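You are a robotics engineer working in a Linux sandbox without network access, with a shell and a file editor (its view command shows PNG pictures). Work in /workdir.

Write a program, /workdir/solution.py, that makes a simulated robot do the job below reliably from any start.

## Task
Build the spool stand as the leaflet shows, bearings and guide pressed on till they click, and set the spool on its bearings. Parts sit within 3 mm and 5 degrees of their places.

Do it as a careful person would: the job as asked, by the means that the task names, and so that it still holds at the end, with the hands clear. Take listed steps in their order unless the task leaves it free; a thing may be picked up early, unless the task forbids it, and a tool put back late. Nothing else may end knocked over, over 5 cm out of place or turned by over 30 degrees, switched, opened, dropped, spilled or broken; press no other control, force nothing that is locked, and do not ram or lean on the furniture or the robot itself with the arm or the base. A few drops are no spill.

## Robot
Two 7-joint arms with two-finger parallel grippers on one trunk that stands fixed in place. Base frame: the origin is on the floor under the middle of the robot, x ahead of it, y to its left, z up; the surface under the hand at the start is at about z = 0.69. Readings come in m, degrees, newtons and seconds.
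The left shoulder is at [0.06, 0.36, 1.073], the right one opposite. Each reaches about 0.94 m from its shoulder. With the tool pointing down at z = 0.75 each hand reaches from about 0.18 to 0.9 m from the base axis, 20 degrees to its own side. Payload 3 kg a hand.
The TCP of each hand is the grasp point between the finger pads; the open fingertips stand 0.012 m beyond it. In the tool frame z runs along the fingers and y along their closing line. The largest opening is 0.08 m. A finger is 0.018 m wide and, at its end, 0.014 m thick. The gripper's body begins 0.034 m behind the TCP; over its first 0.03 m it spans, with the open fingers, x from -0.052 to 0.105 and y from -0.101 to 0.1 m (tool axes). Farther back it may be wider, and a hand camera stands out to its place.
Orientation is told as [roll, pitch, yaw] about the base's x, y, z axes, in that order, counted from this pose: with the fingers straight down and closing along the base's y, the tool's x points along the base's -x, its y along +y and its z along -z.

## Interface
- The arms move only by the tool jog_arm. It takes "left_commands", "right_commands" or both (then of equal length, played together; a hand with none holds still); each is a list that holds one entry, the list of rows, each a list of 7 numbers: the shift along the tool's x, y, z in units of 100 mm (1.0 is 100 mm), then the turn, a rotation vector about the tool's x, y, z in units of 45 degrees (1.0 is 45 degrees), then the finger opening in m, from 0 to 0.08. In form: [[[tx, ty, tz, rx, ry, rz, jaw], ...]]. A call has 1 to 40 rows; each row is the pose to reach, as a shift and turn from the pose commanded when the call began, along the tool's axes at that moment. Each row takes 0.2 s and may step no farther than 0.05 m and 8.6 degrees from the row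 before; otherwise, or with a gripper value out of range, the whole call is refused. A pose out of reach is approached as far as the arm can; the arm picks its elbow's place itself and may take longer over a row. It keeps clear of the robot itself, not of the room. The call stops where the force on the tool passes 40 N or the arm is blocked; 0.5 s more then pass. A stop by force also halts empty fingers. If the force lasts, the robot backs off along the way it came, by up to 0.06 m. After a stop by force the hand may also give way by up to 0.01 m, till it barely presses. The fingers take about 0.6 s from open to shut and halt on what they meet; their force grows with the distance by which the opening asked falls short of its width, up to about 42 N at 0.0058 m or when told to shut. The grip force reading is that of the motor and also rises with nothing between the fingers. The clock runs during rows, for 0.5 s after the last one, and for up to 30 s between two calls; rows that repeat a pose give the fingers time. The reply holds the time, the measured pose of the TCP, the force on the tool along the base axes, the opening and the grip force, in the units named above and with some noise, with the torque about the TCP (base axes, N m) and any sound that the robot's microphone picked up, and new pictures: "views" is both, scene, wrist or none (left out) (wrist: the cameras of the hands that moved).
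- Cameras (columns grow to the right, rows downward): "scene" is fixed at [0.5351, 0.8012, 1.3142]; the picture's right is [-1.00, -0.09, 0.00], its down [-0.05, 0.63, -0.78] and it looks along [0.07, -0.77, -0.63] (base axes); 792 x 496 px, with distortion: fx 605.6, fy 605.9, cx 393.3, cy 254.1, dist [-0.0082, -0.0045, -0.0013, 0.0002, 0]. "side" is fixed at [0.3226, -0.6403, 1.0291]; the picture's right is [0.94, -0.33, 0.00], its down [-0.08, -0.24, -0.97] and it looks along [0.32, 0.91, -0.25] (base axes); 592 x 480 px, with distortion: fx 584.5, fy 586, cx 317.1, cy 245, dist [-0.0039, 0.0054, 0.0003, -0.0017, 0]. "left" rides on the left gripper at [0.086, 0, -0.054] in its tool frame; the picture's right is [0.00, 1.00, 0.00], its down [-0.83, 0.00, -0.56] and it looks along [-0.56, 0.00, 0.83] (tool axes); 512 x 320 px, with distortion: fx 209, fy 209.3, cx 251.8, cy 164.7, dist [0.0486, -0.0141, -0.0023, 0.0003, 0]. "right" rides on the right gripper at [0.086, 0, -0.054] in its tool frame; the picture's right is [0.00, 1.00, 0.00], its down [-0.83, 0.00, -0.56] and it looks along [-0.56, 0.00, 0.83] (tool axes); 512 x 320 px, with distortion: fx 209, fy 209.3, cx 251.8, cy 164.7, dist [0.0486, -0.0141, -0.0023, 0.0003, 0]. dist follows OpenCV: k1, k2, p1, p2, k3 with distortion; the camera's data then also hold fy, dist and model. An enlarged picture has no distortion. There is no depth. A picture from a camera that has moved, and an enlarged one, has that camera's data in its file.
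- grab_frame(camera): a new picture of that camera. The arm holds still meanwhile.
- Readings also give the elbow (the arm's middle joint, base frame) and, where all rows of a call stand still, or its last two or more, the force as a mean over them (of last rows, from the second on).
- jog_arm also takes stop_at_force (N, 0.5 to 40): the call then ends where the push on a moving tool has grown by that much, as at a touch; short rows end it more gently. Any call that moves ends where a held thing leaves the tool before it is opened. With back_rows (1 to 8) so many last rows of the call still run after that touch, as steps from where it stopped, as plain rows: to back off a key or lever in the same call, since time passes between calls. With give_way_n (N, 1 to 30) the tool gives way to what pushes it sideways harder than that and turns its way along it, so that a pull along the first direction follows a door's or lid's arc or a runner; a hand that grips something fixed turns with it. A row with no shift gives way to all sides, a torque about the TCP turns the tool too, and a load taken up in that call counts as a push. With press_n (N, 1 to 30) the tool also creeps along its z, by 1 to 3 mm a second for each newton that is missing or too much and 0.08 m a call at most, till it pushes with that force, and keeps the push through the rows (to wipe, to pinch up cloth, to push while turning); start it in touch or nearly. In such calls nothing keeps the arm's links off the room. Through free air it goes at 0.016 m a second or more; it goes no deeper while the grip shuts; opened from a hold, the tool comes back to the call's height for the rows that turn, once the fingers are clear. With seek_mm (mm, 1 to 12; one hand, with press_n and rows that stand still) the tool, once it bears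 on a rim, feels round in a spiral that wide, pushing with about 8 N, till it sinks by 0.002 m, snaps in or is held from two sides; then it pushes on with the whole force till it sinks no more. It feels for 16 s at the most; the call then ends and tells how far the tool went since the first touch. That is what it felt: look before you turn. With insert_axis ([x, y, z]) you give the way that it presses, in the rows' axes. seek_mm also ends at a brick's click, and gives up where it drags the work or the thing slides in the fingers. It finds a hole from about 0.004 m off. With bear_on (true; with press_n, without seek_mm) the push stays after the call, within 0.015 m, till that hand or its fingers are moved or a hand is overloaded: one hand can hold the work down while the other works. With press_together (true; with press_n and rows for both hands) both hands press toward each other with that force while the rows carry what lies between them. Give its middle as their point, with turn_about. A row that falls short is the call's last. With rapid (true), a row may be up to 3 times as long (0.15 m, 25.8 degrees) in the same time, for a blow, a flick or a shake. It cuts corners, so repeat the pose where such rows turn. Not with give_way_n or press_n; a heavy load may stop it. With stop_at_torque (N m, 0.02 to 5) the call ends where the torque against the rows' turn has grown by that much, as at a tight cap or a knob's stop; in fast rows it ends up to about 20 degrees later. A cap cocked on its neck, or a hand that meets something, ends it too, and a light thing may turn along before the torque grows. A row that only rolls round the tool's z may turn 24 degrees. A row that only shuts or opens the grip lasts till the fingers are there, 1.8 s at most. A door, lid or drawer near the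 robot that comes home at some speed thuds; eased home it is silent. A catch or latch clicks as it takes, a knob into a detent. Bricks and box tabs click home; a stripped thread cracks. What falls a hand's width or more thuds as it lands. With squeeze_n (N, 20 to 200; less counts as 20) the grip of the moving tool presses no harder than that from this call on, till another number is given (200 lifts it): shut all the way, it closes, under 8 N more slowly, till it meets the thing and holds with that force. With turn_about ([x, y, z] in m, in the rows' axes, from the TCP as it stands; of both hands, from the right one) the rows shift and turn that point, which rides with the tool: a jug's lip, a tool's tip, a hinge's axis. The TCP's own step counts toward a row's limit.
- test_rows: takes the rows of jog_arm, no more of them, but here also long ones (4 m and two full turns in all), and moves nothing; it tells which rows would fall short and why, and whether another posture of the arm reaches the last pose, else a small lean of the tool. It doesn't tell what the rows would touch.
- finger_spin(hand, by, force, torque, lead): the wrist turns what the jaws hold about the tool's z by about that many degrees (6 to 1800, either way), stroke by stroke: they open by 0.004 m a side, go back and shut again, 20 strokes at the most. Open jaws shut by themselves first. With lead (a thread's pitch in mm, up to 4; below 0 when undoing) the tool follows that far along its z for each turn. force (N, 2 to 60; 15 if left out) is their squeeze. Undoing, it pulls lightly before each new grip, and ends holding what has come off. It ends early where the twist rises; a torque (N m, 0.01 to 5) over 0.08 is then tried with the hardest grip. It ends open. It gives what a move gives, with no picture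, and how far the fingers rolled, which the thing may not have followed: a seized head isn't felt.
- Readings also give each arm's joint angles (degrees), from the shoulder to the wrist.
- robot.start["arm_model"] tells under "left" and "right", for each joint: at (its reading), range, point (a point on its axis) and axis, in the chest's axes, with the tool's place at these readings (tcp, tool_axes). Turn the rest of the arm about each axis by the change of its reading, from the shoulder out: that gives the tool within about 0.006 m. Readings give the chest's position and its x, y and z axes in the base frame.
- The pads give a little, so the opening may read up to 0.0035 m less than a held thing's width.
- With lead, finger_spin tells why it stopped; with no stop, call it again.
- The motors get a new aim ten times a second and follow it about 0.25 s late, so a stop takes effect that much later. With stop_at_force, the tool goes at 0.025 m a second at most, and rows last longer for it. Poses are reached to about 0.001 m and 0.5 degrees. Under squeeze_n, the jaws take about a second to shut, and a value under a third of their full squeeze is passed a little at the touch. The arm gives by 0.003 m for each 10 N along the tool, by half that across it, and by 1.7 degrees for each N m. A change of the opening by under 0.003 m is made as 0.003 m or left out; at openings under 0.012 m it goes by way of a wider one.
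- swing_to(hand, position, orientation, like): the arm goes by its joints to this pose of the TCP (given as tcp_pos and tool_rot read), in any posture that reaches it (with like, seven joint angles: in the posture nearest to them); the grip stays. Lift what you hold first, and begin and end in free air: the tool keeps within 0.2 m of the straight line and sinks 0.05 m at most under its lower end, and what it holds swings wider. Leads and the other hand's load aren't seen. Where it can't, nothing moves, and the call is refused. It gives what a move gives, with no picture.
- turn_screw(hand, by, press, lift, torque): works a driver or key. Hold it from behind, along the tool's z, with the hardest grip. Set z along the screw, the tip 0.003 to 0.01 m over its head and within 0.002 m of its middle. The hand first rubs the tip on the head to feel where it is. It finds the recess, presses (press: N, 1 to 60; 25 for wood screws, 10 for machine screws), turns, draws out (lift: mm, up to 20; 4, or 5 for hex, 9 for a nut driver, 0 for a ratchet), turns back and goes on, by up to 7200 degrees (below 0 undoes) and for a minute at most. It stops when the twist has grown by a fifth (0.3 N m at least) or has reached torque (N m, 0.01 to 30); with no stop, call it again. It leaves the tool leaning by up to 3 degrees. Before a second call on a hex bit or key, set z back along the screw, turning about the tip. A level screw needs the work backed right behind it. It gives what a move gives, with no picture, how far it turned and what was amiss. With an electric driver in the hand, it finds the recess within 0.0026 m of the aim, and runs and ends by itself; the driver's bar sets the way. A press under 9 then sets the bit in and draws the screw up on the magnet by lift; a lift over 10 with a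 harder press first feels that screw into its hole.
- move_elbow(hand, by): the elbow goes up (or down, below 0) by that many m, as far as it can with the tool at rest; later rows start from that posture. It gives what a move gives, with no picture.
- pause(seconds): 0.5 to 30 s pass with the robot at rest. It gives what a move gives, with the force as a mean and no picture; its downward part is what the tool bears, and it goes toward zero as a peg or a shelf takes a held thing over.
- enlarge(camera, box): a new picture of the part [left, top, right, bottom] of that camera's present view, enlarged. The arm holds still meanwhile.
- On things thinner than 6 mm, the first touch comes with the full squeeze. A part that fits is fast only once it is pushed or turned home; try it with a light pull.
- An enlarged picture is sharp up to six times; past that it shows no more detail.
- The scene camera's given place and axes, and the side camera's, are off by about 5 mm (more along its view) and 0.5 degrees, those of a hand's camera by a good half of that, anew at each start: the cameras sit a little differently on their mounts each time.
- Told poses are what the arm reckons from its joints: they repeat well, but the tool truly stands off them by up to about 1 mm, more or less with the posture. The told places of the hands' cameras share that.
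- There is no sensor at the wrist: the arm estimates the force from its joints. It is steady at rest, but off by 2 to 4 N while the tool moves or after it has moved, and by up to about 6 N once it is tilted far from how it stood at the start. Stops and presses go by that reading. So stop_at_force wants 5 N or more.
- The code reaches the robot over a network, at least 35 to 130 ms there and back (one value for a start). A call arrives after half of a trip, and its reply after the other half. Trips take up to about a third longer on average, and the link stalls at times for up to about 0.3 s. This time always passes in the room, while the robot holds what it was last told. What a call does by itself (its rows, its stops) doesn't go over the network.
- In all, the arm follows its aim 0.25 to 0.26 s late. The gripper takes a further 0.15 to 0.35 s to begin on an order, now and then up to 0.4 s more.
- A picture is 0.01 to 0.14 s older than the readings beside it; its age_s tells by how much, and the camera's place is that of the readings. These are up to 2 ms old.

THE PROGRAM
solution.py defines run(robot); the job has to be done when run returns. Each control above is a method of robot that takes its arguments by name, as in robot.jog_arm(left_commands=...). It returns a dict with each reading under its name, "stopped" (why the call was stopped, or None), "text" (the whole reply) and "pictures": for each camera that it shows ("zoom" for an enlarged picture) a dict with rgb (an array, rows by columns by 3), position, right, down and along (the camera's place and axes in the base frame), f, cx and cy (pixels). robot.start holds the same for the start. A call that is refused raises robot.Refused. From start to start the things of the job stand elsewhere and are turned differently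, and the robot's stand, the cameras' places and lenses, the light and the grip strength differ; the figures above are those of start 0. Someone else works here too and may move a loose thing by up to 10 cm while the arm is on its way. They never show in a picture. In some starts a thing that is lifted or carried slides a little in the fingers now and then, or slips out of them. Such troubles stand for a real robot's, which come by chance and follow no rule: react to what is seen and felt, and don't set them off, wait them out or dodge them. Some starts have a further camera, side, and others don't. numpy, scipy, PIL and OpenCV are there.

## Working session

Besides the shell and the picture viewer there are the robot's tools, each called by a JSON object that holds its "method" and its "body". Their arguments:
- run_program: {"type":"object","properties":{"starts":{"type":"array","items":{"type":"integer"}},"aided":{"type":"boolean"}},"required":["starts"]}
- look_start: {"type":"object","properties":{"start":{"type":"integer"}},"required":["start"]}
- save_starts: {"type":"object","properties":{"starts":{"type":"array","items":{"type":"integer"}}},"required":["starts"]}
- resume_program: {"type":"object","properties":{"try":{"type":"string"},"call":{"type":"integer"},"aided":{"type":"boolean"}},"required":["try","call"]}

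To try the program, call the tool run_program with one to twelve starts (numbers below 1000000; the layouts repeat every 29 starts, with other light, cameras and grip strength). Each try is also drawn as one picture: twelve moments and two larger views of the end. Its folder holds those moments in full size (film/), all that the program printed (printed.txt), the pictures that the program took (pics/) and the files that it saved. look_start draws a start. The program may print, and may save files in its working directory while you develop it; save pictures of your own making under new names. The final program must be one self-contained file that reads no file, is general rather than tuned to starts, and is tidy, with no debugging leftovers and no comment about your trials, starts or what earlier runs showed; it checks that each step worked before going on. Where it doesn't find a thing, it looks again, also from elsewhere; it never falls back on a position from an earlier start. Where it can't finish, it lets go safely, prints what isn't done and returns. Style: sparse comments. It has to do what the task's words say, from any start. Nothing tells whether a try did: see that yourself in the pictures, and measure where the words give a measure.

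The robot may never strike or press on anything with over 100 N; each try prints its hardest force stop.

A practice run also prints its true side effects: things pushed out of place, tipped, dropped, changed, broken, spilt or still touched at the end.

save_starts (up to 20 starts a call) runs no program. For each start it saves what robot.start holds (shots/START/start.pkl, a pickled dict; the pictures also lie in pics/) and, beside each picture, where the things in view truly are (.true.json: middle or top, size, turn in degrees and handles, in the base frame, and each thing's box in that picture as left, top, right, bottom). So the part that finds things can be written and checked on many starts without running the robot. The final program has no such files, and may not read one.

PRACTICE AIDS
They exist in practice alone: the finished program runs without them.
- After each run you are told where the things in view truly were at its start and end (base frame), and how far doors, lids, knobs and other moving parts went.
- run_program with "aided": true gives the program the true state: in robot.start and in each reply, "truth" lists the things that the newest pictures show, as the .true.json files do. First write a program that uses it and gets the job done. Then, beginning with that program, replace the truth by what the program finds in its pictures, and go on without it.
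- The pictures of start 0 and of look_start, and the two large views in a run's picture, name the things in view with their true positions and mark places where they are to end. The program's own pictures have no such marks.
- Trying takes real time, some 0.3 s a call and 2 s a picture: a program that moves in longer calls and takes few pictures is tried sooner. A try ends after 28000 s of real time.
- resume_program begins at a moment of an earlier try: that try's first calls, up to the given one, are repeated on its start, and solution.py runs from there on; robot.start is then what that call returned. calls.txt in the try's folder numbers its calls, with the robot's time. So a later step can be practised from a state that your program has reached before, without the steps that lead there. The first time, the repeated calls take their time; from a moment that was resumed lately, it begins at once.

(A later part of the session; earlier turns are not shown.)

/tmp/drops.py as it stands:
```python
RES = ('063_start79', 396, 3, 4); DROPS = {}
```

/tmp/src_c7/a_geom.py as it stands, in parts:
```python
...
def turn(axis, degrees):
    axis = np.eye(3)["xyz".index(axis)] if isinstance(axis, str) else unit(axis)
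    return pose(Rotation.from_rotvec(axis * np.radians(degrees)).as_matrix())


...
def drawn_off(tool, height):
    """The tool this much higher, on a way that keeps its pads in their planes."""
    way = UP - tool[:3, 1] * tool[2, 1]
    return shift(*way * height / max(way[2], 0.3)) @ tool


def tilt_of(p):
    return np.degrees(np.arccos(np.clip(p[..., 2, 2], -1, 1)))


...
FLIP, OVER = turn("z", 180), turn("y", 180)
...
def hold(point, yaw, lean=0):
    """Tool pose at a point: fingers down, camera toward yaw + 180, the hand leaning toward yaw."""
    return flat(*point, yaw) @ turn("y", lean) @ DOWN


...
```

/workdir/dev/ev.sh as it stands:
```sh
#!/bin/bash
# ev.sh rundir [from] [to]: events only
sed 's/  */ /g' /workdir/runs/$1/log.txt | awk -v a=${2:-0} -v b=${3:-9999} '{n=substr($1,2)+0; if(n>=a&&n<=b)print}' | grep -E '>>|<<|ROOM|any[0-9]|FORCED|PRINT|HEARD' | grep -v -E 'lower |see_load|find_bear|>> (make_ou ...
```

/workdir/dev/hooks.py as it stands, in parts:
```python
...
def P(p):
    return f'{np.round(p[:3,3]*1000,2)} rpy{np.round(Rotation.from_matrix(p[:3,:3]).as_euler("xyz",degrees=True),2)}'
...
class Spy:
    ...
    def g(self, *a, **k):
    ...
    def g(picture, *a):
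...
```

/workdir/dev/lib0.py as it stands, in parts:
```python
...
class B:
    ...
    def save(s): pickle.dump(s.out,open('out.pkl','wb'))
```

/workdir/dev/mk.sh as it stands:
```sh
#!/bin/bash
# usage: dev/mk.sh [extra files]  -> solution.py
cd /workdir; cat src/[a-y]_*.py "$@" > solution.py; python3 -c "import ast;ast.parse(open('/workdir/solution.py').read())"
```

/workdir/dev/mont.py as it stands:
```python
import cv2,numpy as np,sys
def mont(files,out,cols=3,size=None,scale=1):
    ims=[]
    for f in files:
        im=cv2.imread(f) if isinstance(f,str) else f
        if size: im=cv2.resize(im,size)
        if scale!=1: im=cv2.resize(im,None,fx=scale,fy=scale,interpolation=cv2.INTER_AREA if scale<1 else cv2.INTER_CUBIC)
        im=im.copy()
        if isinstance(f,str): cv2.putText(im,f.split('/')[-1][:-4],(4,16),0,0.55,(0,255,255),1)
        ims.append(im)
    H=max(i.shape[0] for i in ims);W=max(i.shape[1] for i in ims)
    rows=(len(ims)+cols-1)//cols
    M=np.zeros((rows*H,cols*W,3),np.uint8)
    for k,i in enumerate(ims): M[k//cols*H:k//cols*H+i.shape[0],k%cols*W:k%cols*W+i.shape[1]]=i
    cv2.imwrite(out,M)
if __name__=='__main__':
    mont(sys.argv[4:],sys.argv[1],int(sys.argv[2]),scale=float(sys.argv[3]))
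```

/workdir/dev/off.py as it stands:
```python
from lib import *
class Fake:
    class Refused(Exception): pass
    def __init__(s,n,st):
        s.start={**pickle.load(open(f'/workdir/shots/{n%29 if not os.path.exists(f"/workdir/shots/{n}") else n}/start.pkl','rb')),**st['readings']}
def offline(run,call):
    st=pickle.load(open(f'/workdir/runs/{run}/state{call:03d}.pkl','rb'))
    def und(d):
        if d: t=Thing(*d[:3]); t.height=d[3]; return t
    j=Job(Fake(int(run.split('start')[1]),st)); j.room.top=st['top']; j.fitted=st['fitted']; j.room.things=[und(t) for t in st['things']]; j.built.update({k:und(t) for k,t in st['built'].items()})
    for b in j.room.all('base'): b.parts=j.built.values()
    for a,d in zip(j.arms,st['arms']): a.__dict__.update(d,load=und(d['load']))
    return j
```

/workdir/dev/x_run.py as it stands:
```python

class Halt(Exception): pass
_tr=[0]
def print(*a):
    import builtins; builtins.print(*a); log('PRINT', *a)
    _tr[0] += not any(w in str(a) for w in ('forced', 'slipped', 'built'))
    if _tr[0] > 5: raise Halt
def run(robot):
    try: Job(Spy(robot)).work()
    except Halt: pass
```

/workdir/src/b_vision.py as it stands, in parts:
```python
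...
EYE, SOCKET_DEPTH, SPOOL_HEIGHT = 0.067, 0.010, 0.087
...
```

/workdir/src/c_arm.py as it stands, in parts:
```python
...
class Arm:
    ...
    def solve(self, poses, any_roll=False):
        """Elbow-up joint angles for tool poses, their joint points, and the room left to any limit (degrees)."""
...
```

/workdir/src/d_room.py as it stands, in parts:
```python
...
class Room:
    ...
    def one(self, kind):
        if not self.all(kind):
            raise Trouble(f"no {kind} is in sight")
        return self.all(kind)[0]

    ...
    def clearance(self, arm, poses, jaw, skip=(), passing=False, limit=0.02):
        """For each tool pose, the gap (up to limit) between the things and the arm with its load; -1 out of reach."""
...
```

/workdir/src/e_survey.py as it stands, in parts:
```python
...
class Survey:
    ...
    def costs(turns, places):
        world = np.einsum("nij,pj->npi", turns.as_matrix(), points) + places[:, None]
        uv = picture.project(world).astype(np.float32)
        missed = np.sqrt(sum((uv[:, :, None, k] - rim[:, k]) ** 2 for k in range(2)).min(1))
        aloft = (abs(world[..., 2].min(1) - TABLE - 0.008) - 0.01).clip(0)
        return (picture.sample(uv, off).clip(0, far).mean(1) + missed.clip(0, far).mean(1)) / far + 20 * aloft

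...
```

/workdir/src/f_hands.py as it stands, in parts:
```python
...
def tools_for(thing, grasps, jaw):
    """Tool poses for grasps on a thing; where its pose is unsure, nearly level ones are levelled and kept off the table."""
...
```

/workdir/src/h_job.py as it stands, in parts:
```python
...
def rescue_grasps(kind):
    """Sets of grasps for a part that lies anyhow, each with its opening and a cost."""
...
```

```bash
cd /workdir; cat dev/x_drop.py; cat dev/sum.sh; grep -h "slipped" runs/0{59,60,63}_start*/printed.txt | sed -E 's/.*: the //' | sort | uniq -c; for r in runs/0{59,60,63}_start*; do grep -h -B3 "^\[[0-9]*\] !! .*slipped" $r/log.txt | grep -o -E "stopped in row [0-9]+|!! [a-z_]+ the [a-z ]+ slipped" | head -20 | awk '/stopped/{r=$4;f=1;next} f{print $2,$4,"row",r;f=0}'; done | sort | tr '\n' ';'
```

```text
# forced drops (practice only): DROPS[kind] = (how many, most rows after the grip)
_rng = np.random.default_rng(int(_time.time()))
_left = {k: v[0] for k, v in DROPS.items()}; _rows = {}
_take = Arm.take
def take(self, kind, *a):
    _take(self, kind, *a)
    if not _rows.get('kind') == kind or _rows['n'] is None:
        _rows.update(kind=kind, n=int(_rng.integers(3, DROPS[kind][1])) if _left.get(kind, 0) > 0 and _rng.random() < DROPS[kind][2] else None)
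Arm.take = take
_play2 = Arm.play
def play2(self, path, **o):
    if self.load and _rows.get('n') is not None and self.load.kind == _rows['kind']:
        if _rows['n'] < len(path):
            n, kind = max(1, _rows['n']), self.load.kind; _rows['n'] = None; _left[kind] -= 1
            path = path[:n + 4][-999:]; head, path = path[:max(0, len(path) - 20)], path[max(0, len(path) - 20):]
            if head: _play2(self, head)
            back = inv(self.aim); steps = [untwist(back @ p) for p in path]
            rows = [[*map(float, s[:3] * 10), *map(float, np.degrees(s[3:]) / 45), 0.0 if k < len(steps) - 4 else min(0.08, self.held + 0.016)] for k, s in enumerate(steps)]
            rows[-1][6] = min(0.08, self.held + 0.016)
            reply = self.robot.jog_arm(**{self.name + '_commands': [rows + rows[-1:] * 3]}); self.readings.update(reply)
            self.aim, self.load, self.jaw = (self.pose if reply['stopped'] else path[-1]), None, rows[-1][6]
            log('FORCED DROP', kind, P(self.pose))
            raise Trouble(f'forced drop of the {kind}')
        _rows['n'] -= len(path)
    return _play2(self, path, **o)
Arm.play = play2
_lg = Job.let_go
def _let_go(self, *a): _rows['n'] = None; return _lg(self, *a)
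Job.let_go = _let_go
TRIES = 14
#!/bin/bash
# sum.sh rundir [from] [to]: condensed events
/workdir/dev/ev.sh "$1" ${2:-0} ${3:-9999} 260 | grep -v -E '>> (set_bear|recover|build_side|load_sp|spool_se|put_away|hand_over|feel_foot|lower_sp|plant)|HEARD|<< press|seated False' | sed 's/spool\[[^]]*\][-0-9]* //; s/rpy//' | cut -c1-170
     15 bearing slipped out of the left hand
     17 frame slipped out of the left hand
      1 guide slipped out of the left hand
      3 spool slipped out of the left hand
feel_foot guide row 6;fetch_frame frame row 15;fetch_frame frame row 28;fetch_frame frame row 5;fetch_frame frame row 6;fetch_frame frame row 9;lower_spool spool row 13;lower_spool spool row 19;lower_spool spool row 7;pick bearing row 6;pick frame row 5;pick frame row 6;set_bearing bearing row 12;set_bearing bearing row 13;set_bearing bearing row 13;set_bearing bearing row 20;set_bearing bearing row 22;set_bearing bearing row 22;set_bearing bearing row 24;set_bearing bearing row 28;set_bearing bearing row 34;set_bearing bearing row 35;set_bearing bearing row 4;set_bearing bearing row 8;set_bearing bearing row 8;set_bearing bearing row 9;set_down frame row 10;set_down frame row 13;set_down frame row 14;set_down frame row 23;set_down frame row 6;set_down frame row 8;set_down frame row 9;
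```

```bash
cd /workdir; echo "DROPS = {'guide': (2,40,1.0), 'spool': (1,28,1.0)}" > /tmp/drops.py; dev/mk.sh dev/hooks.py /tmp/drops.py dev/x_drop.py dev/x_run.py
```

```text
(no output)
```

{"method": "run_program", "body": {"starts": [91,92,93,94,95,96,97,98,99,100], "aided": true}}

```text
start 91: the program ran to its end; ended at 1405 s after 548 calls; force stops 0; side effects: none; picture: runs/065_start91/film.png
truly, at the start (base frame, m): stand base middle [0.772, 0.064, 0.698], turned 122.0 degrees; side frame middle [0.609, 0.289, 0.699], turned -84.0 degrees; side frame middle [0.82, 0.317, 0.699], turned -95.0 degrees; sample spool middle [0.746, -0.136, 0.766], turned -8.0 degrees; ball bearing middle [0.595, 0.149, 0.705], turned -86.0 degrees; ball bearing middle [0.599, 0.096, 0.705], turned -86.0 degrees; ball bearing middle [0.603, 0.043, 0.705], turned -86.0 degrees; ball bearing middle [0.607, -0.01, 0.705], turned -86.0 degrees; filament guide middle [0.61, -0.062, 0.733], turned -86.0 degrees; spool cradle middle [0.746, -0.136, 0.698], turned -8.0 degrees; peg board middle [0.603, 0.043, 0.699], turned -86.0 degrees
truly, at the end (base frame, m): stand base middle [0.739, 0.313, 0.698], turned 125.0 degrees; side frame middle [0.766, 0.317, 0.721], turned -55.0 degrees; side frame middle [0.727, 0.29, 0.721], turned 125.0 degrees; sample spool middle [0.747, 0.303, 0.793], turned 125.0 degrees; ball bearing middle [0.754, 0.258, 0.724], turned 124.0 degrees; ball bearing middle [0.706, 0.327, 0.724], turned 124.0 degrees; ball bearing middle [0.739, 0.349, 0.724], turned -55.0 degrees; ball bearing middle [0.786, 0.28, 0.724], turned 137.0 degrees; filament guide middle [0.7, 0.371, 0.735], turned 125.0 degrees
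the second frame: the frame is not where it was
the guide: forced drop of the guide
the guide: the guide slipped out of the left hand
the guide: forced drop of the guide
the guide: the guide slipped out of the left hand
the spool: forced drop of the spool
the spool: the base is not where it was
The stand is built and carries the spool.

start 92: the program ran to its end; ended at 1546 s after 591 calls; force stops 0; side effects: none; picture: runs/065_start92/film.png
truly, at the start (base frame, m): stand base middle [0.816, 0.171, 0.698], turned 132.0 degrees; side frame middle [0.583, 0.298, 0.699], turned 66.0 degrees; side frame middle [0.717, 0.348, 0.699], turned 8.0 degrees; sample spool middle [0.768, -0.08, 0.766], turned 1.0 degrees; ball bearing middle [0.608, 0.132, 0.705], turned -83.0 degrees; ball bearing middle [0.615, 0.08, 0.705], turned -83.0 degrees; ball bearing middle [0.622, 0.027, 0.705], turned -83.0 degrees; ball bearing middle [0.629, -0.025, 0.705], turned -83.0 degrees; filament guide middle [0.636, -0.078, 0.733], turned -83.0 degrees; spool cradle middle [0.768, -0.08, 0.698], turned 1.0 degrees; peg board middle [0.622, 0.027, 0.699], turned -83.0 degrees
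truly, at the end (base frame, m): stand base middle [0.748, 0.295, 0.698], turned 123.0 degrees; side frame middle [0.775, 0.297, 0.721], turned -57.0 degrees; side frame middle [0.734, 0.272, 0.721], turned 123.0 degrees; sample spool middle [0.768, -0.08, 0.766], turned 1.0 degrees; ball bearing middle [0.761, 0.239, 0.724], turned 123.0 degrees; ball bearing middle [0.715, 0.309, 0.724], turned 123.0 degrees; ball bearing middle [0.748, 0.33, 0.724], turned 106.0 degrees; ball bearing middle [0.794, 0.26, 0.724], turned 123.0 degrees; filament guide middle [0.694, -0.03, 0.695], turned 147.0 degrees; spool cradle middle [0.768, -0.08, 0.698], turned 1.0 degrees; peg board middle [0.622, 0.027, 0.699], turned -83.0 degrees; leaflet middle [1.063, 0.111, 0.823], turned -86.0 degrees
the first frame: the frame slipped out of the left hand
the first frame: the frame slipped out of the left hand
the second frame: the frame slipped out of the left hand
the guide: forced drop of the guide
the guide: there is no getting at the guide
the guide: there is no getting at the guide
the guide: there is no getting at the guide
the guide: there is no getting at the guide
the guide: there is no getting at the guide
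the guide: there is no getting at the guide

start 93: the program ran to its end; ended at 985 s after 358 calls; force stops 0; side effects: none; picture: runs/065_start93/film.png
truly, at the start (base frame, m): stand base middle [0.711, 0.027, 0.698], turned -171.0 degrees; side frame middle [0.507, 0.163, 0.699], turned -105.0 degrees; side frame middle [0.662, 0.179, 0.699], turned 18.0 degrees; sample spool middle [0.697, -0.184, 0.766], turned -27.0 degrees; ball bearing middle [0.556, 0.021, 0.705], turned -89.0 degrees; ball bearing middle [0.557, -0.032, 0.705], turned -89.0 degrees; ball bearing middle [0.558, -0.085, 0.705], turned -89.0 degrees; ball bearing middle [0.559, -0.138, 0.705], turned -89.0 degrees; filament guide middle [0.56, -0.191, 0.733], turned -89.0 degrees; spool cradle middle [0.697, -0.184, 0.698], turned -27.0 degrees; peg board middle [0.558, -0.085, 0.699], turned -89.0 degrees; leaflet middle [0.92, -0.022, 0.823], turned -90.0 degrees
truly, at the end (base frame, m): stand base middle [0.631, 0.216, 0.698], turned -165.0 degrees; side frame middle [0.649, 0.197, 0.721], turned -165.0 degrees; side frame middle [0.637, 0.242, 0.721], turned 15.0 degrees; sample spool middle [0.697, -0.184, 0.766], turned -27.0 degrees; ball bearing middle [0.689, 0.211, 0.724], turned -165.0 degrees; ball bearing middle [0.608, 0.189, 0.724], turned -165.0 degrees; ball bearing middle [0.598, 0.228, 0.724], turned 18.0 degrees; ball bearing middle [0.679, 0.249, 0.724], turned 16.0 degrees; filament guide middle [0.602, -0.14, 0.695], turned -118.0 degrees; peg board middle [0.558, -0.085, 0.699], turned -89.0 degrees; spool cradle middle [0.697, -0.184, 0.698], turned -27.0 degrees; leaflet middle [0.92, -0.022, 0.823], turned -90.0 degrees
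the guide: forced drop of the guide
the guide: there is no getting at the guide
the guide: there is no getting at the guide
the guide: there is no getting at the guide
the guide: there is no getting at the guide
the guide: there is no getting at the guide
the guide: there is no getting at the guide

start 94: the program ran to its end; ended at 1785 s after 703 calls; force stops 0; side effects: none; picture: runs/065_start94/film.png
truly, at the start (base frame, m): stand base middle [0.772, -0.007, 0.698], turned -68.0 degrees; side frame middle [0.639, 0.234, 0.699], turned -76.0 degrees; side frame middle [0.777, 0.171, 0.699], turned -70.0 degrees; sample spool middle [0.733, -0.226, 0.766], turned -10.0 degrees; ball bearing middle [0.604, 0.066, 0.705], turned -96.0 degrees; ball bearing middle [0.599, 0.013, 0.705], turned -96.0 degrees; ball bearing middle [0.594, -0.04, 0.705], turned -96.0 degrees; ball bearing middle [0.588, -0.092, 0.705], turned -96.0 degrees; filament guide middle [0.583, -0.145, 0.733], turned -96.0 degrees; spool cradle middle [0.733, -0.226, 0.698], turned -10.0 degrees; peg board middle [0.594, -0.04, 0.699], turned -96.0 degrees
truly, at the end (base frame, m): stand base middle [0.735, 0.283, 0.698], turned -67.0 degrees; side frame middle [0.709, 0.285, 0.721], turned 112.0 degrees; side frame middle [0.753, 0.303, 0.721], turned -68.0 degrees; sample spool middle [0.732, 0.295, 0.793], turned -68.0 degrees; ball bearing middle [0.729, 0.248, 0.724], turned 112.0 degrees; ball bearing middle [0.696, 0.326, 0.724], turned 112.0 degrees; ball bearing middle [0.733, 0.34, 0.724], turned -67.0 degrees; ball bearing middle [0.765, 0.263, 0.724], turned -67.0 degrees; filament guide middle [0.762, 0.218, 0.735], turned 113.0 degrees
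truly, parts that move: spare teaching panel stop button slides from 0 (shut) to 5 (open) mm: 0 at the start, 0 to 0 on the way, 0 at the end
the first frame: the frame slipped out of the left hand
the first frame: the bearing slipped out of the left hand
the second frame: the frame slipped out of the left hand
the second frame: the frame slipped out of the left hand
the guide: forced drop of the guide
the guide: forced drop of the guide
the spool: forced drop of the spool
The stand is built and carries the spool.

start 95: the program ran to its end; ended at 962 s after 361 calls; force stops 0; side effects: none; picture: runs/065_start95/film.png
truly, at the start (base frame, m): stand base middle [0.796, 0.066, 0.698], turned 139.0 degrees; side frame middle [0.627, 0.285, 0.699], turned 101.0 degrees; side frame middle [0.766, 0.285, 0.699], turned 90.0 degrees; sample spool middle [0.807, -0.09, 0.766], turned -22.0 degrees; ball bearing middle [0.663, 0.053, 0.705], turned -102.0 degrees; ball bearing middle [0.652, 0.001, 0.705], turned -102.0 degrees; ball bearing middle [0.641, -0.051, 0.705], turned -102.0 degrees; ball bearing middle [0.63, -0.103, 0.705], turned -102.0 degrees; filament guide middle [0.619, -0.155, 0.733], turned -102.0 degrees; peg board middle [0.641, -0.051, 0.699], turned -102.0 degrees; spool cradle middle [0.807, -0.09, 0.698], turned -22.0 degrees
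truly, at the end (base frame, m): stand base middle [0.731, 0.275, 0.698], turned 140.0 degrees; side frame middle [0.725, 0.25, 0.721], turned 140.0 degrees; side frame middle [0.756, 0.286, 0.721], turned -40.0 degrees; sample spool middle [0.807, -0.09, 0.766], turned -22.0 degrees; ball bearing middle [0.76, 0.226, 0.724], turned -40.0 degrees; ball bearing middle [0.696, 0.28, 0.724], turned -40.0 degrees; ball bearing middle [0.721, 0.31, 0.724], turned 140.0 degrees; ball bearing middle [0.786, 0.256, 0.724], turned 140.0 degrees; filament guide middle [0.717, 0.249, 0.755], turned -14.0 degrees; leaflet middle [1.031, 0.12, 0.823], turned -84.0 degrees; spool cradle middle [0.807, -0.09, 0.698], turned -22.0 degrees; peg board middle [0.641, -0.051, 0.699], turned -102.0 degrees
the guide: forced drop of the guide
the guide: there is no getting at the guide
the guide: there is no getting at the guide
the guide: there is no getting at the guide
the guide: there is no getting at the guide
the guide: the left hand did not get hold of the guide
the guide: there is no getting at the guide

start 96: the program ran to its end; ended at 1498 s after 606 calls; force stops 0; side effects: none; picture: runs/065_start96/film.png
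truly, at the start (base frame, m): stand base middle [0.689, 0.125, 0.698], turned -11.0 degrees; side frame middle [0.554, 0.362, 0.699], turned -120.0 degrees; side frame middle [0.707, 0.27, 0.699], turned 38.0 degrees; sample spool middle [0.657, -0.064, 0.766], turned 4.0 degrees; ball bearing middle [0.53, 0.187, 0.705], turned -85.0 degrees; ball bearing middle [0.535, 0.135, 0.705], turned -85.0 degrees; ball bearing middle [0.539, 0.082, 0.705], turned -85.0 degrees; ball bearing middle [0.543, 0.029, 0.705], turned -85.0 degrees; filament guide middle [0.547, -0.024, 0.733], turned -85.0 degrees; spool cradle middle [0.657, -0.064, 0.698], turned 4.0 degrees; peg board middle [0.539, 0.082, 0.699], turned -85.0 degrees; roller middle [0.765, -0.489, 0.749], turned -90.0 degrees
truly, at the end (base frame, m): stand base middle [0.679, 0.274, 0.698], turned -25.0 degrees; side frame middle [0.679, 0.301, 0.721], turned -25.0 degrees; side frame middle [0.658, 0.258, 0.721], turned 155.0 degrees; sample spool middle [0.669, 0.281, 0.793], turned -25.0 degrees; ball bearing middle [0.639, 0.315, 0.724], turned -25.0 degrees; ball bearing middle [0.715, 0.279, 0.724], turned -25.0 degrees; ball bearing middle [0.698, 0.243, 0.724], turned -26.0 degrees; ball bearing middle [0.622, 0.279, 0.724], turned -26.0 degrees; filament guide middle [0.743, 0.245, 0.735], turned 155.0 degrees; roller middle [0.765, -0.489, 0.749], turned -90.0 degrees; roller middle [0.771, -0.541, 0.749], turned -90.0 degrees
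truly, parts that move: spare teaching panel stop button slides from 0 (shut) to 5 (open) mm: 0 at the start, 0 to 0 on the way, 0 at the end
the second frame: the bearing slipped out of the left hand
the second frame: the bearing slipped out of the left hand
the second frame: the frame slipped out of the left hand
the guide: forced drop of the guide
the guide: forced drop of the guide
the spool: forced drop of the spool
The stand is built and carries the spool.

start 97: the program ran to its end; ended at 1125 s after 444 calls; force stops 0; side effects: none; picture: runs/065_start97/film.png
truly, at the start (base frame, m): stand base middle [0.736, 0.056, 0.698], turned 10.0 degrees; side frame middle [0.591, 0.372, 0.699], turned 46.0 degrees; side frame middle [0.672, 0.22, 0.699], turned 155.0 degrees; sample spool middle [0.779, -0.057, 0.766], turned -8.0 degrees; ball bearing middle [0.581, 0.096, 0.705], turned -90.0 degrees; ball bearing middle [0.581, 0.043, 0.705], turned -90.0 degrees; ball bearing middle [0.58, -0.01, 0.705], turned -90.0 degrees; ball bearing middle [0.58, -0.063, 0.705], turned -90.0 degrees; filament guide middle [0.58, -0.116, 0.733], turned -90.0 degrees; peg board middle [0.58, -0.01, 0.699], turned -90.0 degrees; spool cradle middle [0.779, -0.057, 0.698], turned -8.0 degrees
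truly, at the end (base frame, m): stand base middle [0.712, 0.201, 0.698], turned 24.0 degrees; side frame middle [0.692, 0.217, 0.721], turned 24.0 degrees; side frame middle [0.711, 0.174, 0.721], turned -156.0 degrees; sample spool middle [0.701, 0.196, 0.793], turned 24.0 degrees; ball bearing middle [0.655, 0.197, 0.724], turned -156.0 degrees; ball bearing middle [0.732, 0.231, 0.724], turned -176.0 degrees; ball bearing middle [0.748, 0.194, 0.724], turned 24.0 degrees; ball bearing middle [0.671, 0.16, 0.724], turned 24.0 degrees; filament guide middle [0.776, 0.229, 0.735], turned -156.0 degrees
truly, parts that move: spare teaching panel stop button slides from 0 (shut) to 5 (open) mm: 0 at the start, 0 to 0 on the way, 0 at the end
the first frame: the frame slipped out of the left hand
the guide: forced drop of the guide
the guide: forced drop of the guide
the spool: forced drop of the spool
The stand is built and carries the spool.

start 98: the program ran to its end; ended at 1417 s after 524 calls; force stops 0; side effects: none; picture: runs/065_start98/film.png
truly, at the start (base frame, m): stand base middle [0.755, 0.096, 0.698], turned -87.0 degrees; side frame middle [0.637, 0.295, 0.699], turned -91.0 degrees; side frame middle [0.744, 0.309, 0.699], turned -86.0 degrees; sample spool middle [0.769, -0.118, 0.766], turned -2.0 degrees; ball bearing middle [0.62, 0.157, 0.705], turned -82.0 degrees; ball bearing middle [0.627, 0.104, 0.705], turned -82.0 degrees; ball bearing middle [0.635, 0.052, 0.705], turned -82.0 degrees; ball bearing middle [0.642, -0.001, 0.705], turned -82.0 degrees; filament guide middle [0.65, -0.053, 0.733], turned -82.0 degrees; peg board middle [0.635, 0.052, 0.699], turned -82.0 degrees; spool cradle middle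 [0.769, -0.118, 0.698], turned -2.0 degrees
truly, at the end (base frame, m): stand base middle [0.687, 0.324, 0.698], turned -78.0 degrees; side frame middle [0.662, 0.331, 0.721], turned 102.0 degrees; side frame middle [0.706, 0.34, 0.721], turned -78.0 degrees; sample spool middle [0.769, -0.118, 0.766], turned -2.0 degrees; ball bearing middle [0.694, 0.38, 0.724], turned -80.0 degrees; ball bearing middle [0.711, 0.298, 0.724], turned -80.0 degrees; ball bearing middle [0.674, 0.29, 0.724], turned 102.0 degrees; ball bearing middle [0.657, 0.372, 0.724], turned 102.0 degrees; filament guide middle [0.728, -0.056, 0.698], turned 104.0 degrees; spool cradle middle [0.769, -0.118, 0.698], turned -2.0 degrees; peg board middle [0.635, 0.052, 0.699], turned -82.0 degrees; leaflet middle [0.961, 0.057, 0.823], turned -91.0 degrees
the first frame: the frame slipped out of the left hand
the second frame: the bearing slipped out of the left hand
the guide: forced drop of the guide
the guide: there is no getting at the guide
the guide: there is no getting at the guide
the guide: there is no getting at the guide
the guide: there is no getting at the guide
the guide: there is no getting at the guide
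the guide: there is no getting at the guide

start 99: the program ran to its end; ended at 998 s after 411 calls; force stops 0; side effects: none; picture: runs/065_start99/film.png
truly, at the start (base frame, m): stand base middle [0.799, 0.036, 0.698], turned 87.0 degrees; side frame middle [0.642, 0.294, 0.699], turned -91.0 degrees; side frame middle [0.8, 0.223, 0.699], turned 61.0 degrees; sample spool middle [0.748, -0.149, 0.766], turned 13.0 degrees; ball bearing middle [0.626, 0.012, 0.705], turned -89.0 degrees; ball bearing middle [0.627, -0.041, 0.705], turned -89.0 degrees; ball bearing middle [0.628, -0.094, 0.705], turned -89.0 degrees; ball bearing middle [0.629, -0.147, 0.705], turned -89.0 degrees; filament guide middle [0.63, -0.2, 0.733], turned -89.0 degrees; peg board middle [0.628, -0.094, 0.699], turned -89.0 degrees; spool cradle middle [0.748, -0.149, 0.698], turned 13.0 degrees
truly, at the end (base frame, m): stand base middle [0.682, 0.159, 0.698], turned 91.0 degrees; side frame middle [0.659, 0.146, 0.721], turned 91.0 degrees; side frame middle [0.706, 0.147, 0.721], turned -89.0 degrees; sample spool middle [0.682, 0.146, 0.793], turned -89.0 degrees; ball bearing middle [0.664, 0.104, 0.724], turned 90.0 degrees; ball bearing middle [0.662, 0.188, 0.724], turned 88.0 degrees; ball bearing middle [0.701, 0.189, 0.724], turned 89.0 degrees; ball bearing middle [0.703, 0.105, 0.724], turned 91.0 degrees; filament guide middle [0.68, 0.229, 0.735], turned -88.0 degrees
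the guide: forced drop of the guide
the guide: forced drop of the guide
the guide: the left hand has no room there
the spool: forced drop of the spool
The stand is built and carries the spool.

start 100: the program ran to its end; ended at 1091 s after 419 calls; force stops 0; side effects: none; picture: runs/065_start100/film.png
truly, at the start (base frame, m): stand base middle [0.798, -0.075, 0.698], turned -147.0 degrees; side frame middle [0.601, 0.175, 0.699], turned -93.0 degrees; side frame middle [0.748, 0.109, 0.699], turned -135.0 degrees; sample spool middle [0.775, -0.268, 0.766], turned -9.0 degrees; ball bearing middle [0.619, -0.03, 0.705], turned -87.0 degrees; ball bearing middle [0.623, -0.083, 0.705], turned -87.0 degrees; ball bearing middle [0.626, -0.136, 0.705], turned -87.0 degrees; ball bearing middle [0.629, -0.189, 0.705], turned -87.0 degrees; filament guide middle [0.632, -0.242, 0.733], turned -87.0 degrees; peg board middle [0.626, -0.136, 0.699], turned -87.0 degrees; spool cradle middle [0.775, -0.268, 0.698], turned -9.0 degrees
truly, at the end (base frame, m): stand base middle [0.672, 0.126, 0.698], turned -146.0 degrees; side frame middle [0.694, 0.114, 0.721], turned -146.0 degrees; side frame middle [0.669, 0.151, 0.721], turned 34.0 degrees; sample spool middle [0.775, -0.268, 0.766], turned -9.0 degrees; ball bearing middle [0.727, 0.141, 0.724], turned -154.0 degrees; ball bearing middle [0.657, 0.094, 0.724], turned -154.0 degrees; ball bearing middle [0.636, 0.124, 0.724], turned 29.0 degrees; ball bearing middle [0.706, 0.171, 0.724], turned 28.0 degrees; filament guide middle [0.694, -0.212, 0.698], turned 121.0 degrees; peg board middle [0.626, -0.136, 0.699], turned -87.0 degrees; spool cradle middle [0.775, -0.268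, 0.698], turned -9.0 degrees; leaflet middle [1.059, -0.065, 0.823], turned -81.0 degrees
the first frame: the frame slipped out of the left hand
the guide: forced drop of the guide
the guide: there is no getting at the guide
the guide: there is no getting at the guide
the guide: there is no getting at the guide
the guide: there is no getting at the guide
the guide: there is no getting at the guide
the guide: there is no getting at the guide
```

```bash
cd /workdir; F=""; for s in 92 93 98 100 95; do r=runs/065_start$s; grep -m1 "FORCED" $r/log.txt; awk '/FORCED/{f=1} f&&/ROOM/{print; exit}' $r/log.txt | cut -c1-200;  n=$(awk '/FORCED/{f=1} f&&/any[0-9]+ guide/{print $2; exit}' $r/log.txt | sed 's/any//'); F="$F $r/any$(printf %03d $n).jpg"; done; python3 dev/mont.py /tmp/m.png 3 1 $F
```

```text
[498] FORCED DROP guide [683.6 -14.5 807.5] rpy[ 179.9    0.1 -169.5]
[515] ROOM spool[766 -80 766]1 base[750 295 706]123 guide[655 -30 702]37/tilt96 next table[ 548 -196  690]0
[258] FORCED DROP guide [ 607.6 -121.5  795.9] rpy[-179.8    0.5  167.2]
[276] ROOM spool[ 696 -185  766]-27 base[631 216 706]-165 guide[ 613 -103  694]-48/tilt88 next table[ 452 -296  690]0
[423] FORCED DROP guide [715.2   4.3 820.3] rpy[-179.3    1.2    7.6]
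[441] ROOM spool[ 768 -120  766]-2 base[683 324 706]-78 guide[688 -66 695]-76/tilt86 next table[ 548 -196  690]0
[311] FORCED DROP guide [ 656.1 -171.5  785.1] rpy[178.9 -20.5  28.3]
[328] ROOM spool[ 773 -269  766]-10 base[672 127 706]-146 guide[ 662 -233  693]121/tilt84 next table[ 552 -348  690]0
[259] FORCED DROP guide [694.6 313.6 808.4] rpy[ 180.    -0.7 -132. ]
[275] ROOM spool[810 -90 766]-22 base[733 275 706]140 guide[727 240 781]-104/tilt169 next table[ 556 -196  690]0
```

View /tmp/m.png

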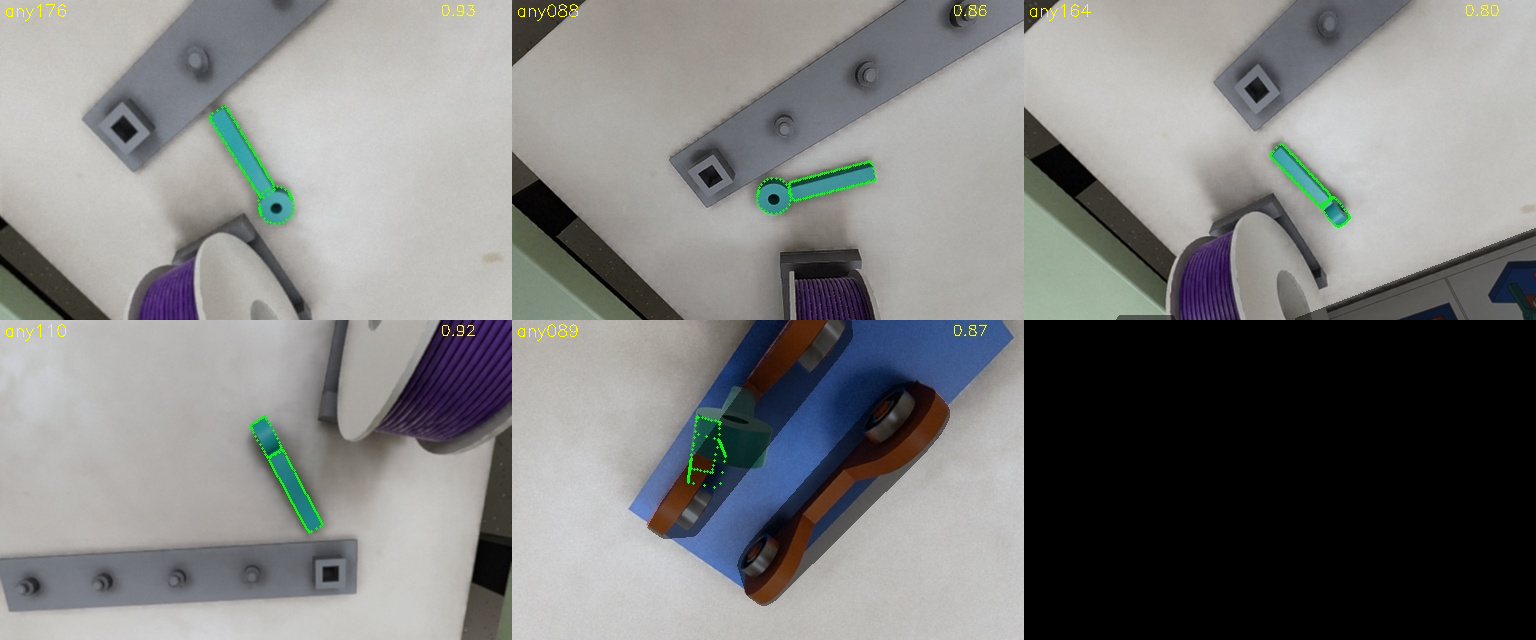

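```bash
cd /workdir; python3 - <<'E'
from PIL import Image
im=Image.open('runs/065_start95/film.png'); im.crop((0,600,1280,1000)).save('/tmp/m.png')
E
cd dev; cat > t_g.py <<'E'
from off import *
for run,call in (('065_start92',515),('065_start93',276),('065_start98',441),('065_start100',328)):
    j=offline(run,call); g=j.room.one('guide'); out=[]
    for lean,offset,h in ((90,0.0075,0.012),(90,0.0075,0.035),(120,0.0105,0.012),(135,0.011,0.012),(60,0.0105,0.03)):
        c=[]
        for arm in j.arms:
            grasps=[turn("z", a) @ hold((offset, 0, h), 180, -lean) @ flip for a in (0,90,180,270) for flip in (np.eye(4), FLIP)]
            c.append(j.costs(arm,tools_for(g,grasps,0.036),0.03,[g]).min())
        out.append(np.round(c))
    j.room.things.remove(j.room.one('spool'))
    print(run,*out,'no spool',[round(min(999,j.costs(j.left,tools_for(g,*s[:2]),s[1],[g]).min())) for s in rescue_grasps('guide')])
E
python3 t_g.py
```

```text
065_start92 [inf inf] [inf inf] [29. 30.] [61. 61.] [inf inf] no spool [999, 999, 999, 999, 999, 999, 999]
065_start93 [inf inf] [inf inf] [54. 54.] [inf inf] [inf inf] no spool [999, 999, 999, 999, 999, 999, 999]
065_start98 [inf inf] [inf inf] [inf inf] [inf inf] [inf inf] no spool [999, 999, 999, 999, 999, 999, 999]
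065_start100 [inf inf] [inf inf] [inf inf] [inf inf] [inf inf] no spool [999, 999, 999, 999, 999, 999, 999]
```

View /tmp/m.png

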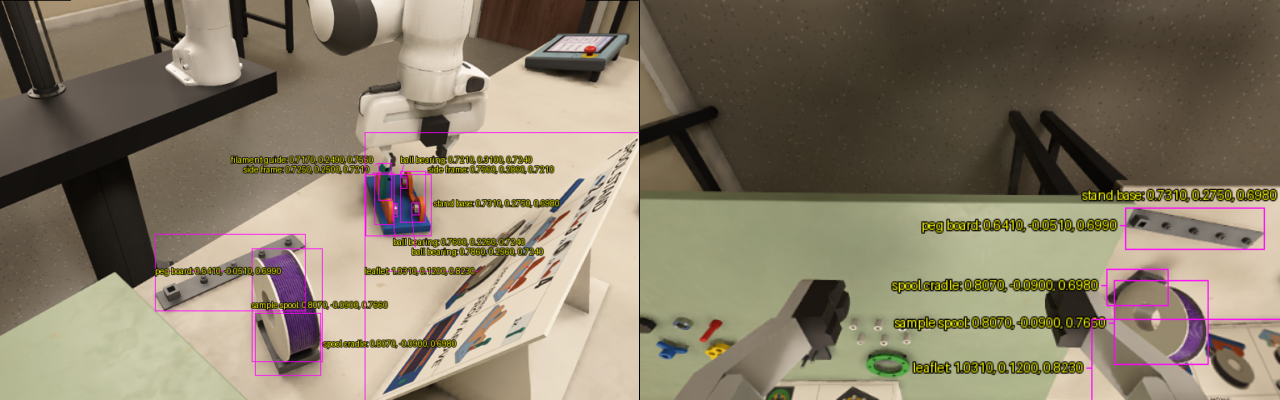

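```bash
cd /workdir/dev; cat > t_g.py <<'E'
from off import *
for run,call in (('065_start92',515),('065_start93',276),('065_start98',441),('065_start100',328)):
    j=offline(run,call); g=j.room.one('guide'); arm=j.left; all_=list(j.room.things); print(run,P(g.at))
    for grasps,jaw,c in rescue_grasps('guide'):
        for t in tools_for(g,grasps,jaw):
            if 180-tilt_of(t)>60: continue
            out=[]
            for kind in ('none','spool','cradle','board','bearing','leaflet','next table'):
                j.room.things=[o for o in all_ if o.kind==kind or o is g]
                gap=j.room.clearance(arm,[drawn_off(t,h) for h in (0,0.025,0.05)],jaw,[g]).min()
                if gap<0.003: out.append(f'{kind}:{gap*1000:.0f}')
                if gap<0.003 and kind=='none': break
            print('  ',c,f'tilt {180-tilt_of(t):.0f} z {t[2,3]*1000:.0f} room {arm.solve(t)[2][0]:.0f}/{j.right.solve(t)[2][0]:.0f}',*out)
E
python3 t_g.py
```

```text
065_start92 [654.85 -29.57 702.2 ] rpy[143.77 -81.96  36.84]
   0 tilt 49 z 705 room -90/-90 none:-1000
   0 tilt 49 z 705 room -90/-90 none:-1000
   70 tilt 7 z 703 room -5/19 none:-1000
   70 tilt 7 z 703 room -5/19 none:-1000
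065_start93 [ 612.51 -103.19  693.5 ] rpy[ 57.66  85.68 -47.9 ]
   0 tilt 40 z 706 room -90/55 none:-1000
   0 tilt 40 z 706 room -90/55 none:-1000
   70 tilt 2 z 704 room 26/-11 spool:-2 bearing:1
   70 tilt 2 z 704 room 2/54 spool:-2 bearing:1
065_start98 [687.73 -65.94 694.67] rpy[-85.91  -1.01 -76.47]
   0 tilt 38 z 709 room -90/-90 none:-1000
   0 tilt 38 z 709 room -90/-90 none:-1000
   70 tilt 4 z 707 room -90/27 none:-1000
   70 tilt 4 z 707 room -90/27 none:-1000
   110 tilt 4 z 715 room -90/28 none:-1000
   110 tilt 4 z 715 room -90/28 none:-1000
065_start100 [ 661.9  -232.87  693.38] rpy[ 84.23   2.1  121.16]
   0 tilt 36 z 710 room -90/-90 none:-1000
   0 tilt 36 z 710 room -90/-90 none:-1000
   70 tilt 6 z 708 room -90/45 none:-1000
   70 tilt 6 z 708 room -90/8 none:-1000
   110 tilt 6 z 716 room -90/47 none:-1000
   110 tilt 6 z 716 room -90/8 none:-1000
```

```bash
cd /workdir/dev; cat > t_g.py <<'E'
from off import *
W=((48,0.0095,EYE),(90,0.0075,EYE),(90,0.0075,0.04),(90,0.0075,0.012),(115,0.0105,0.04),(120,0.0105,0.012),(65,0.0105,0.04))
def row(j,g):
    out=[]
    for lean,offset,h in W:
        grasps=[turn("z", a) @ hold((offset, 0, h), 180, -lean) @ flip for a in (0,90,180,270) for flip in (np.eye(4), FLIP)]
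        out.append([min(999,j.costs(arm,tools_for(g,grasps,0.036),0.036 if h==EYE else 0.024,[g]).min()) for arm in j.arms])
    return np.array(out)
if __name__=='__main__':
  for run,call in (('065_start92',515),('065_start93',276),('065_start98',441),('065_start100',328)):
    j=offline(run,call); g=j.room.one('guide'); print(run,row(j,g).astype(int).tolist())
    j.room.things=[t for t in j.room.things if t.kind!='bearing']; print('   no phantom',row(j,g).astype(int).tolist())
    j.room.things.remove(j.room.one('spool')); print('   no spool',row(j,g).astype(int).tolist())
E
python3 t_g.py
```

```text
065_start92 [[999, 999], [999, 999], [999, 999], [999, 999], [999, 999], [29, 29], [999, 999]]
   no phantom [[999, 999], [999, 999], [999, 999], [999, 999], [999, 999], [29, 29], [999, 999]]
   no spool [[999, 999], [999, 999], [18, 17], [27, 27], [38, 38], [27, 27], [999, 999]]
065_start93 [[999, 999], [999, 999], [999, 999], [999, 999], [999, 999], [48, 48], [999, 999]]
   no phantom [[999, 999], [999, 999], [999, 999], [999, 999], [999, 999], [48, 48], [999, 999]]
   no spool [[999, 54], [22, 21], [11, 10], [3, 2], [28, 27], [33, 32], [48, 34]]
065_start98 [[999, 999], [999, 999], [999, 999], [999, 999], [999, 999], [999, 999], [999, 999]]
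   no phantom [[999, 999], [999, 999], [999, 999], [999, 999], [999, 999], [999, 999], [999, 999]]
   no spool [[999, 999], [999, 30], [45, 32], [32, 32], [999, 999], [999, 999], [999, 999]]
065_start100 [[999, 999], [999, 999], [999, 999], [999, 999], [999, 999], [999, 999], [999, 999]]
   no phantom [[999, 999], [999, 999], [999, 999], [999, 999], [999, 999], [999, 999], [999, 999]]
   no spool [[999, 999], [999, 999], [999, 17], [999, 999], [999, 48], [999, 61], [999, 36]]
```

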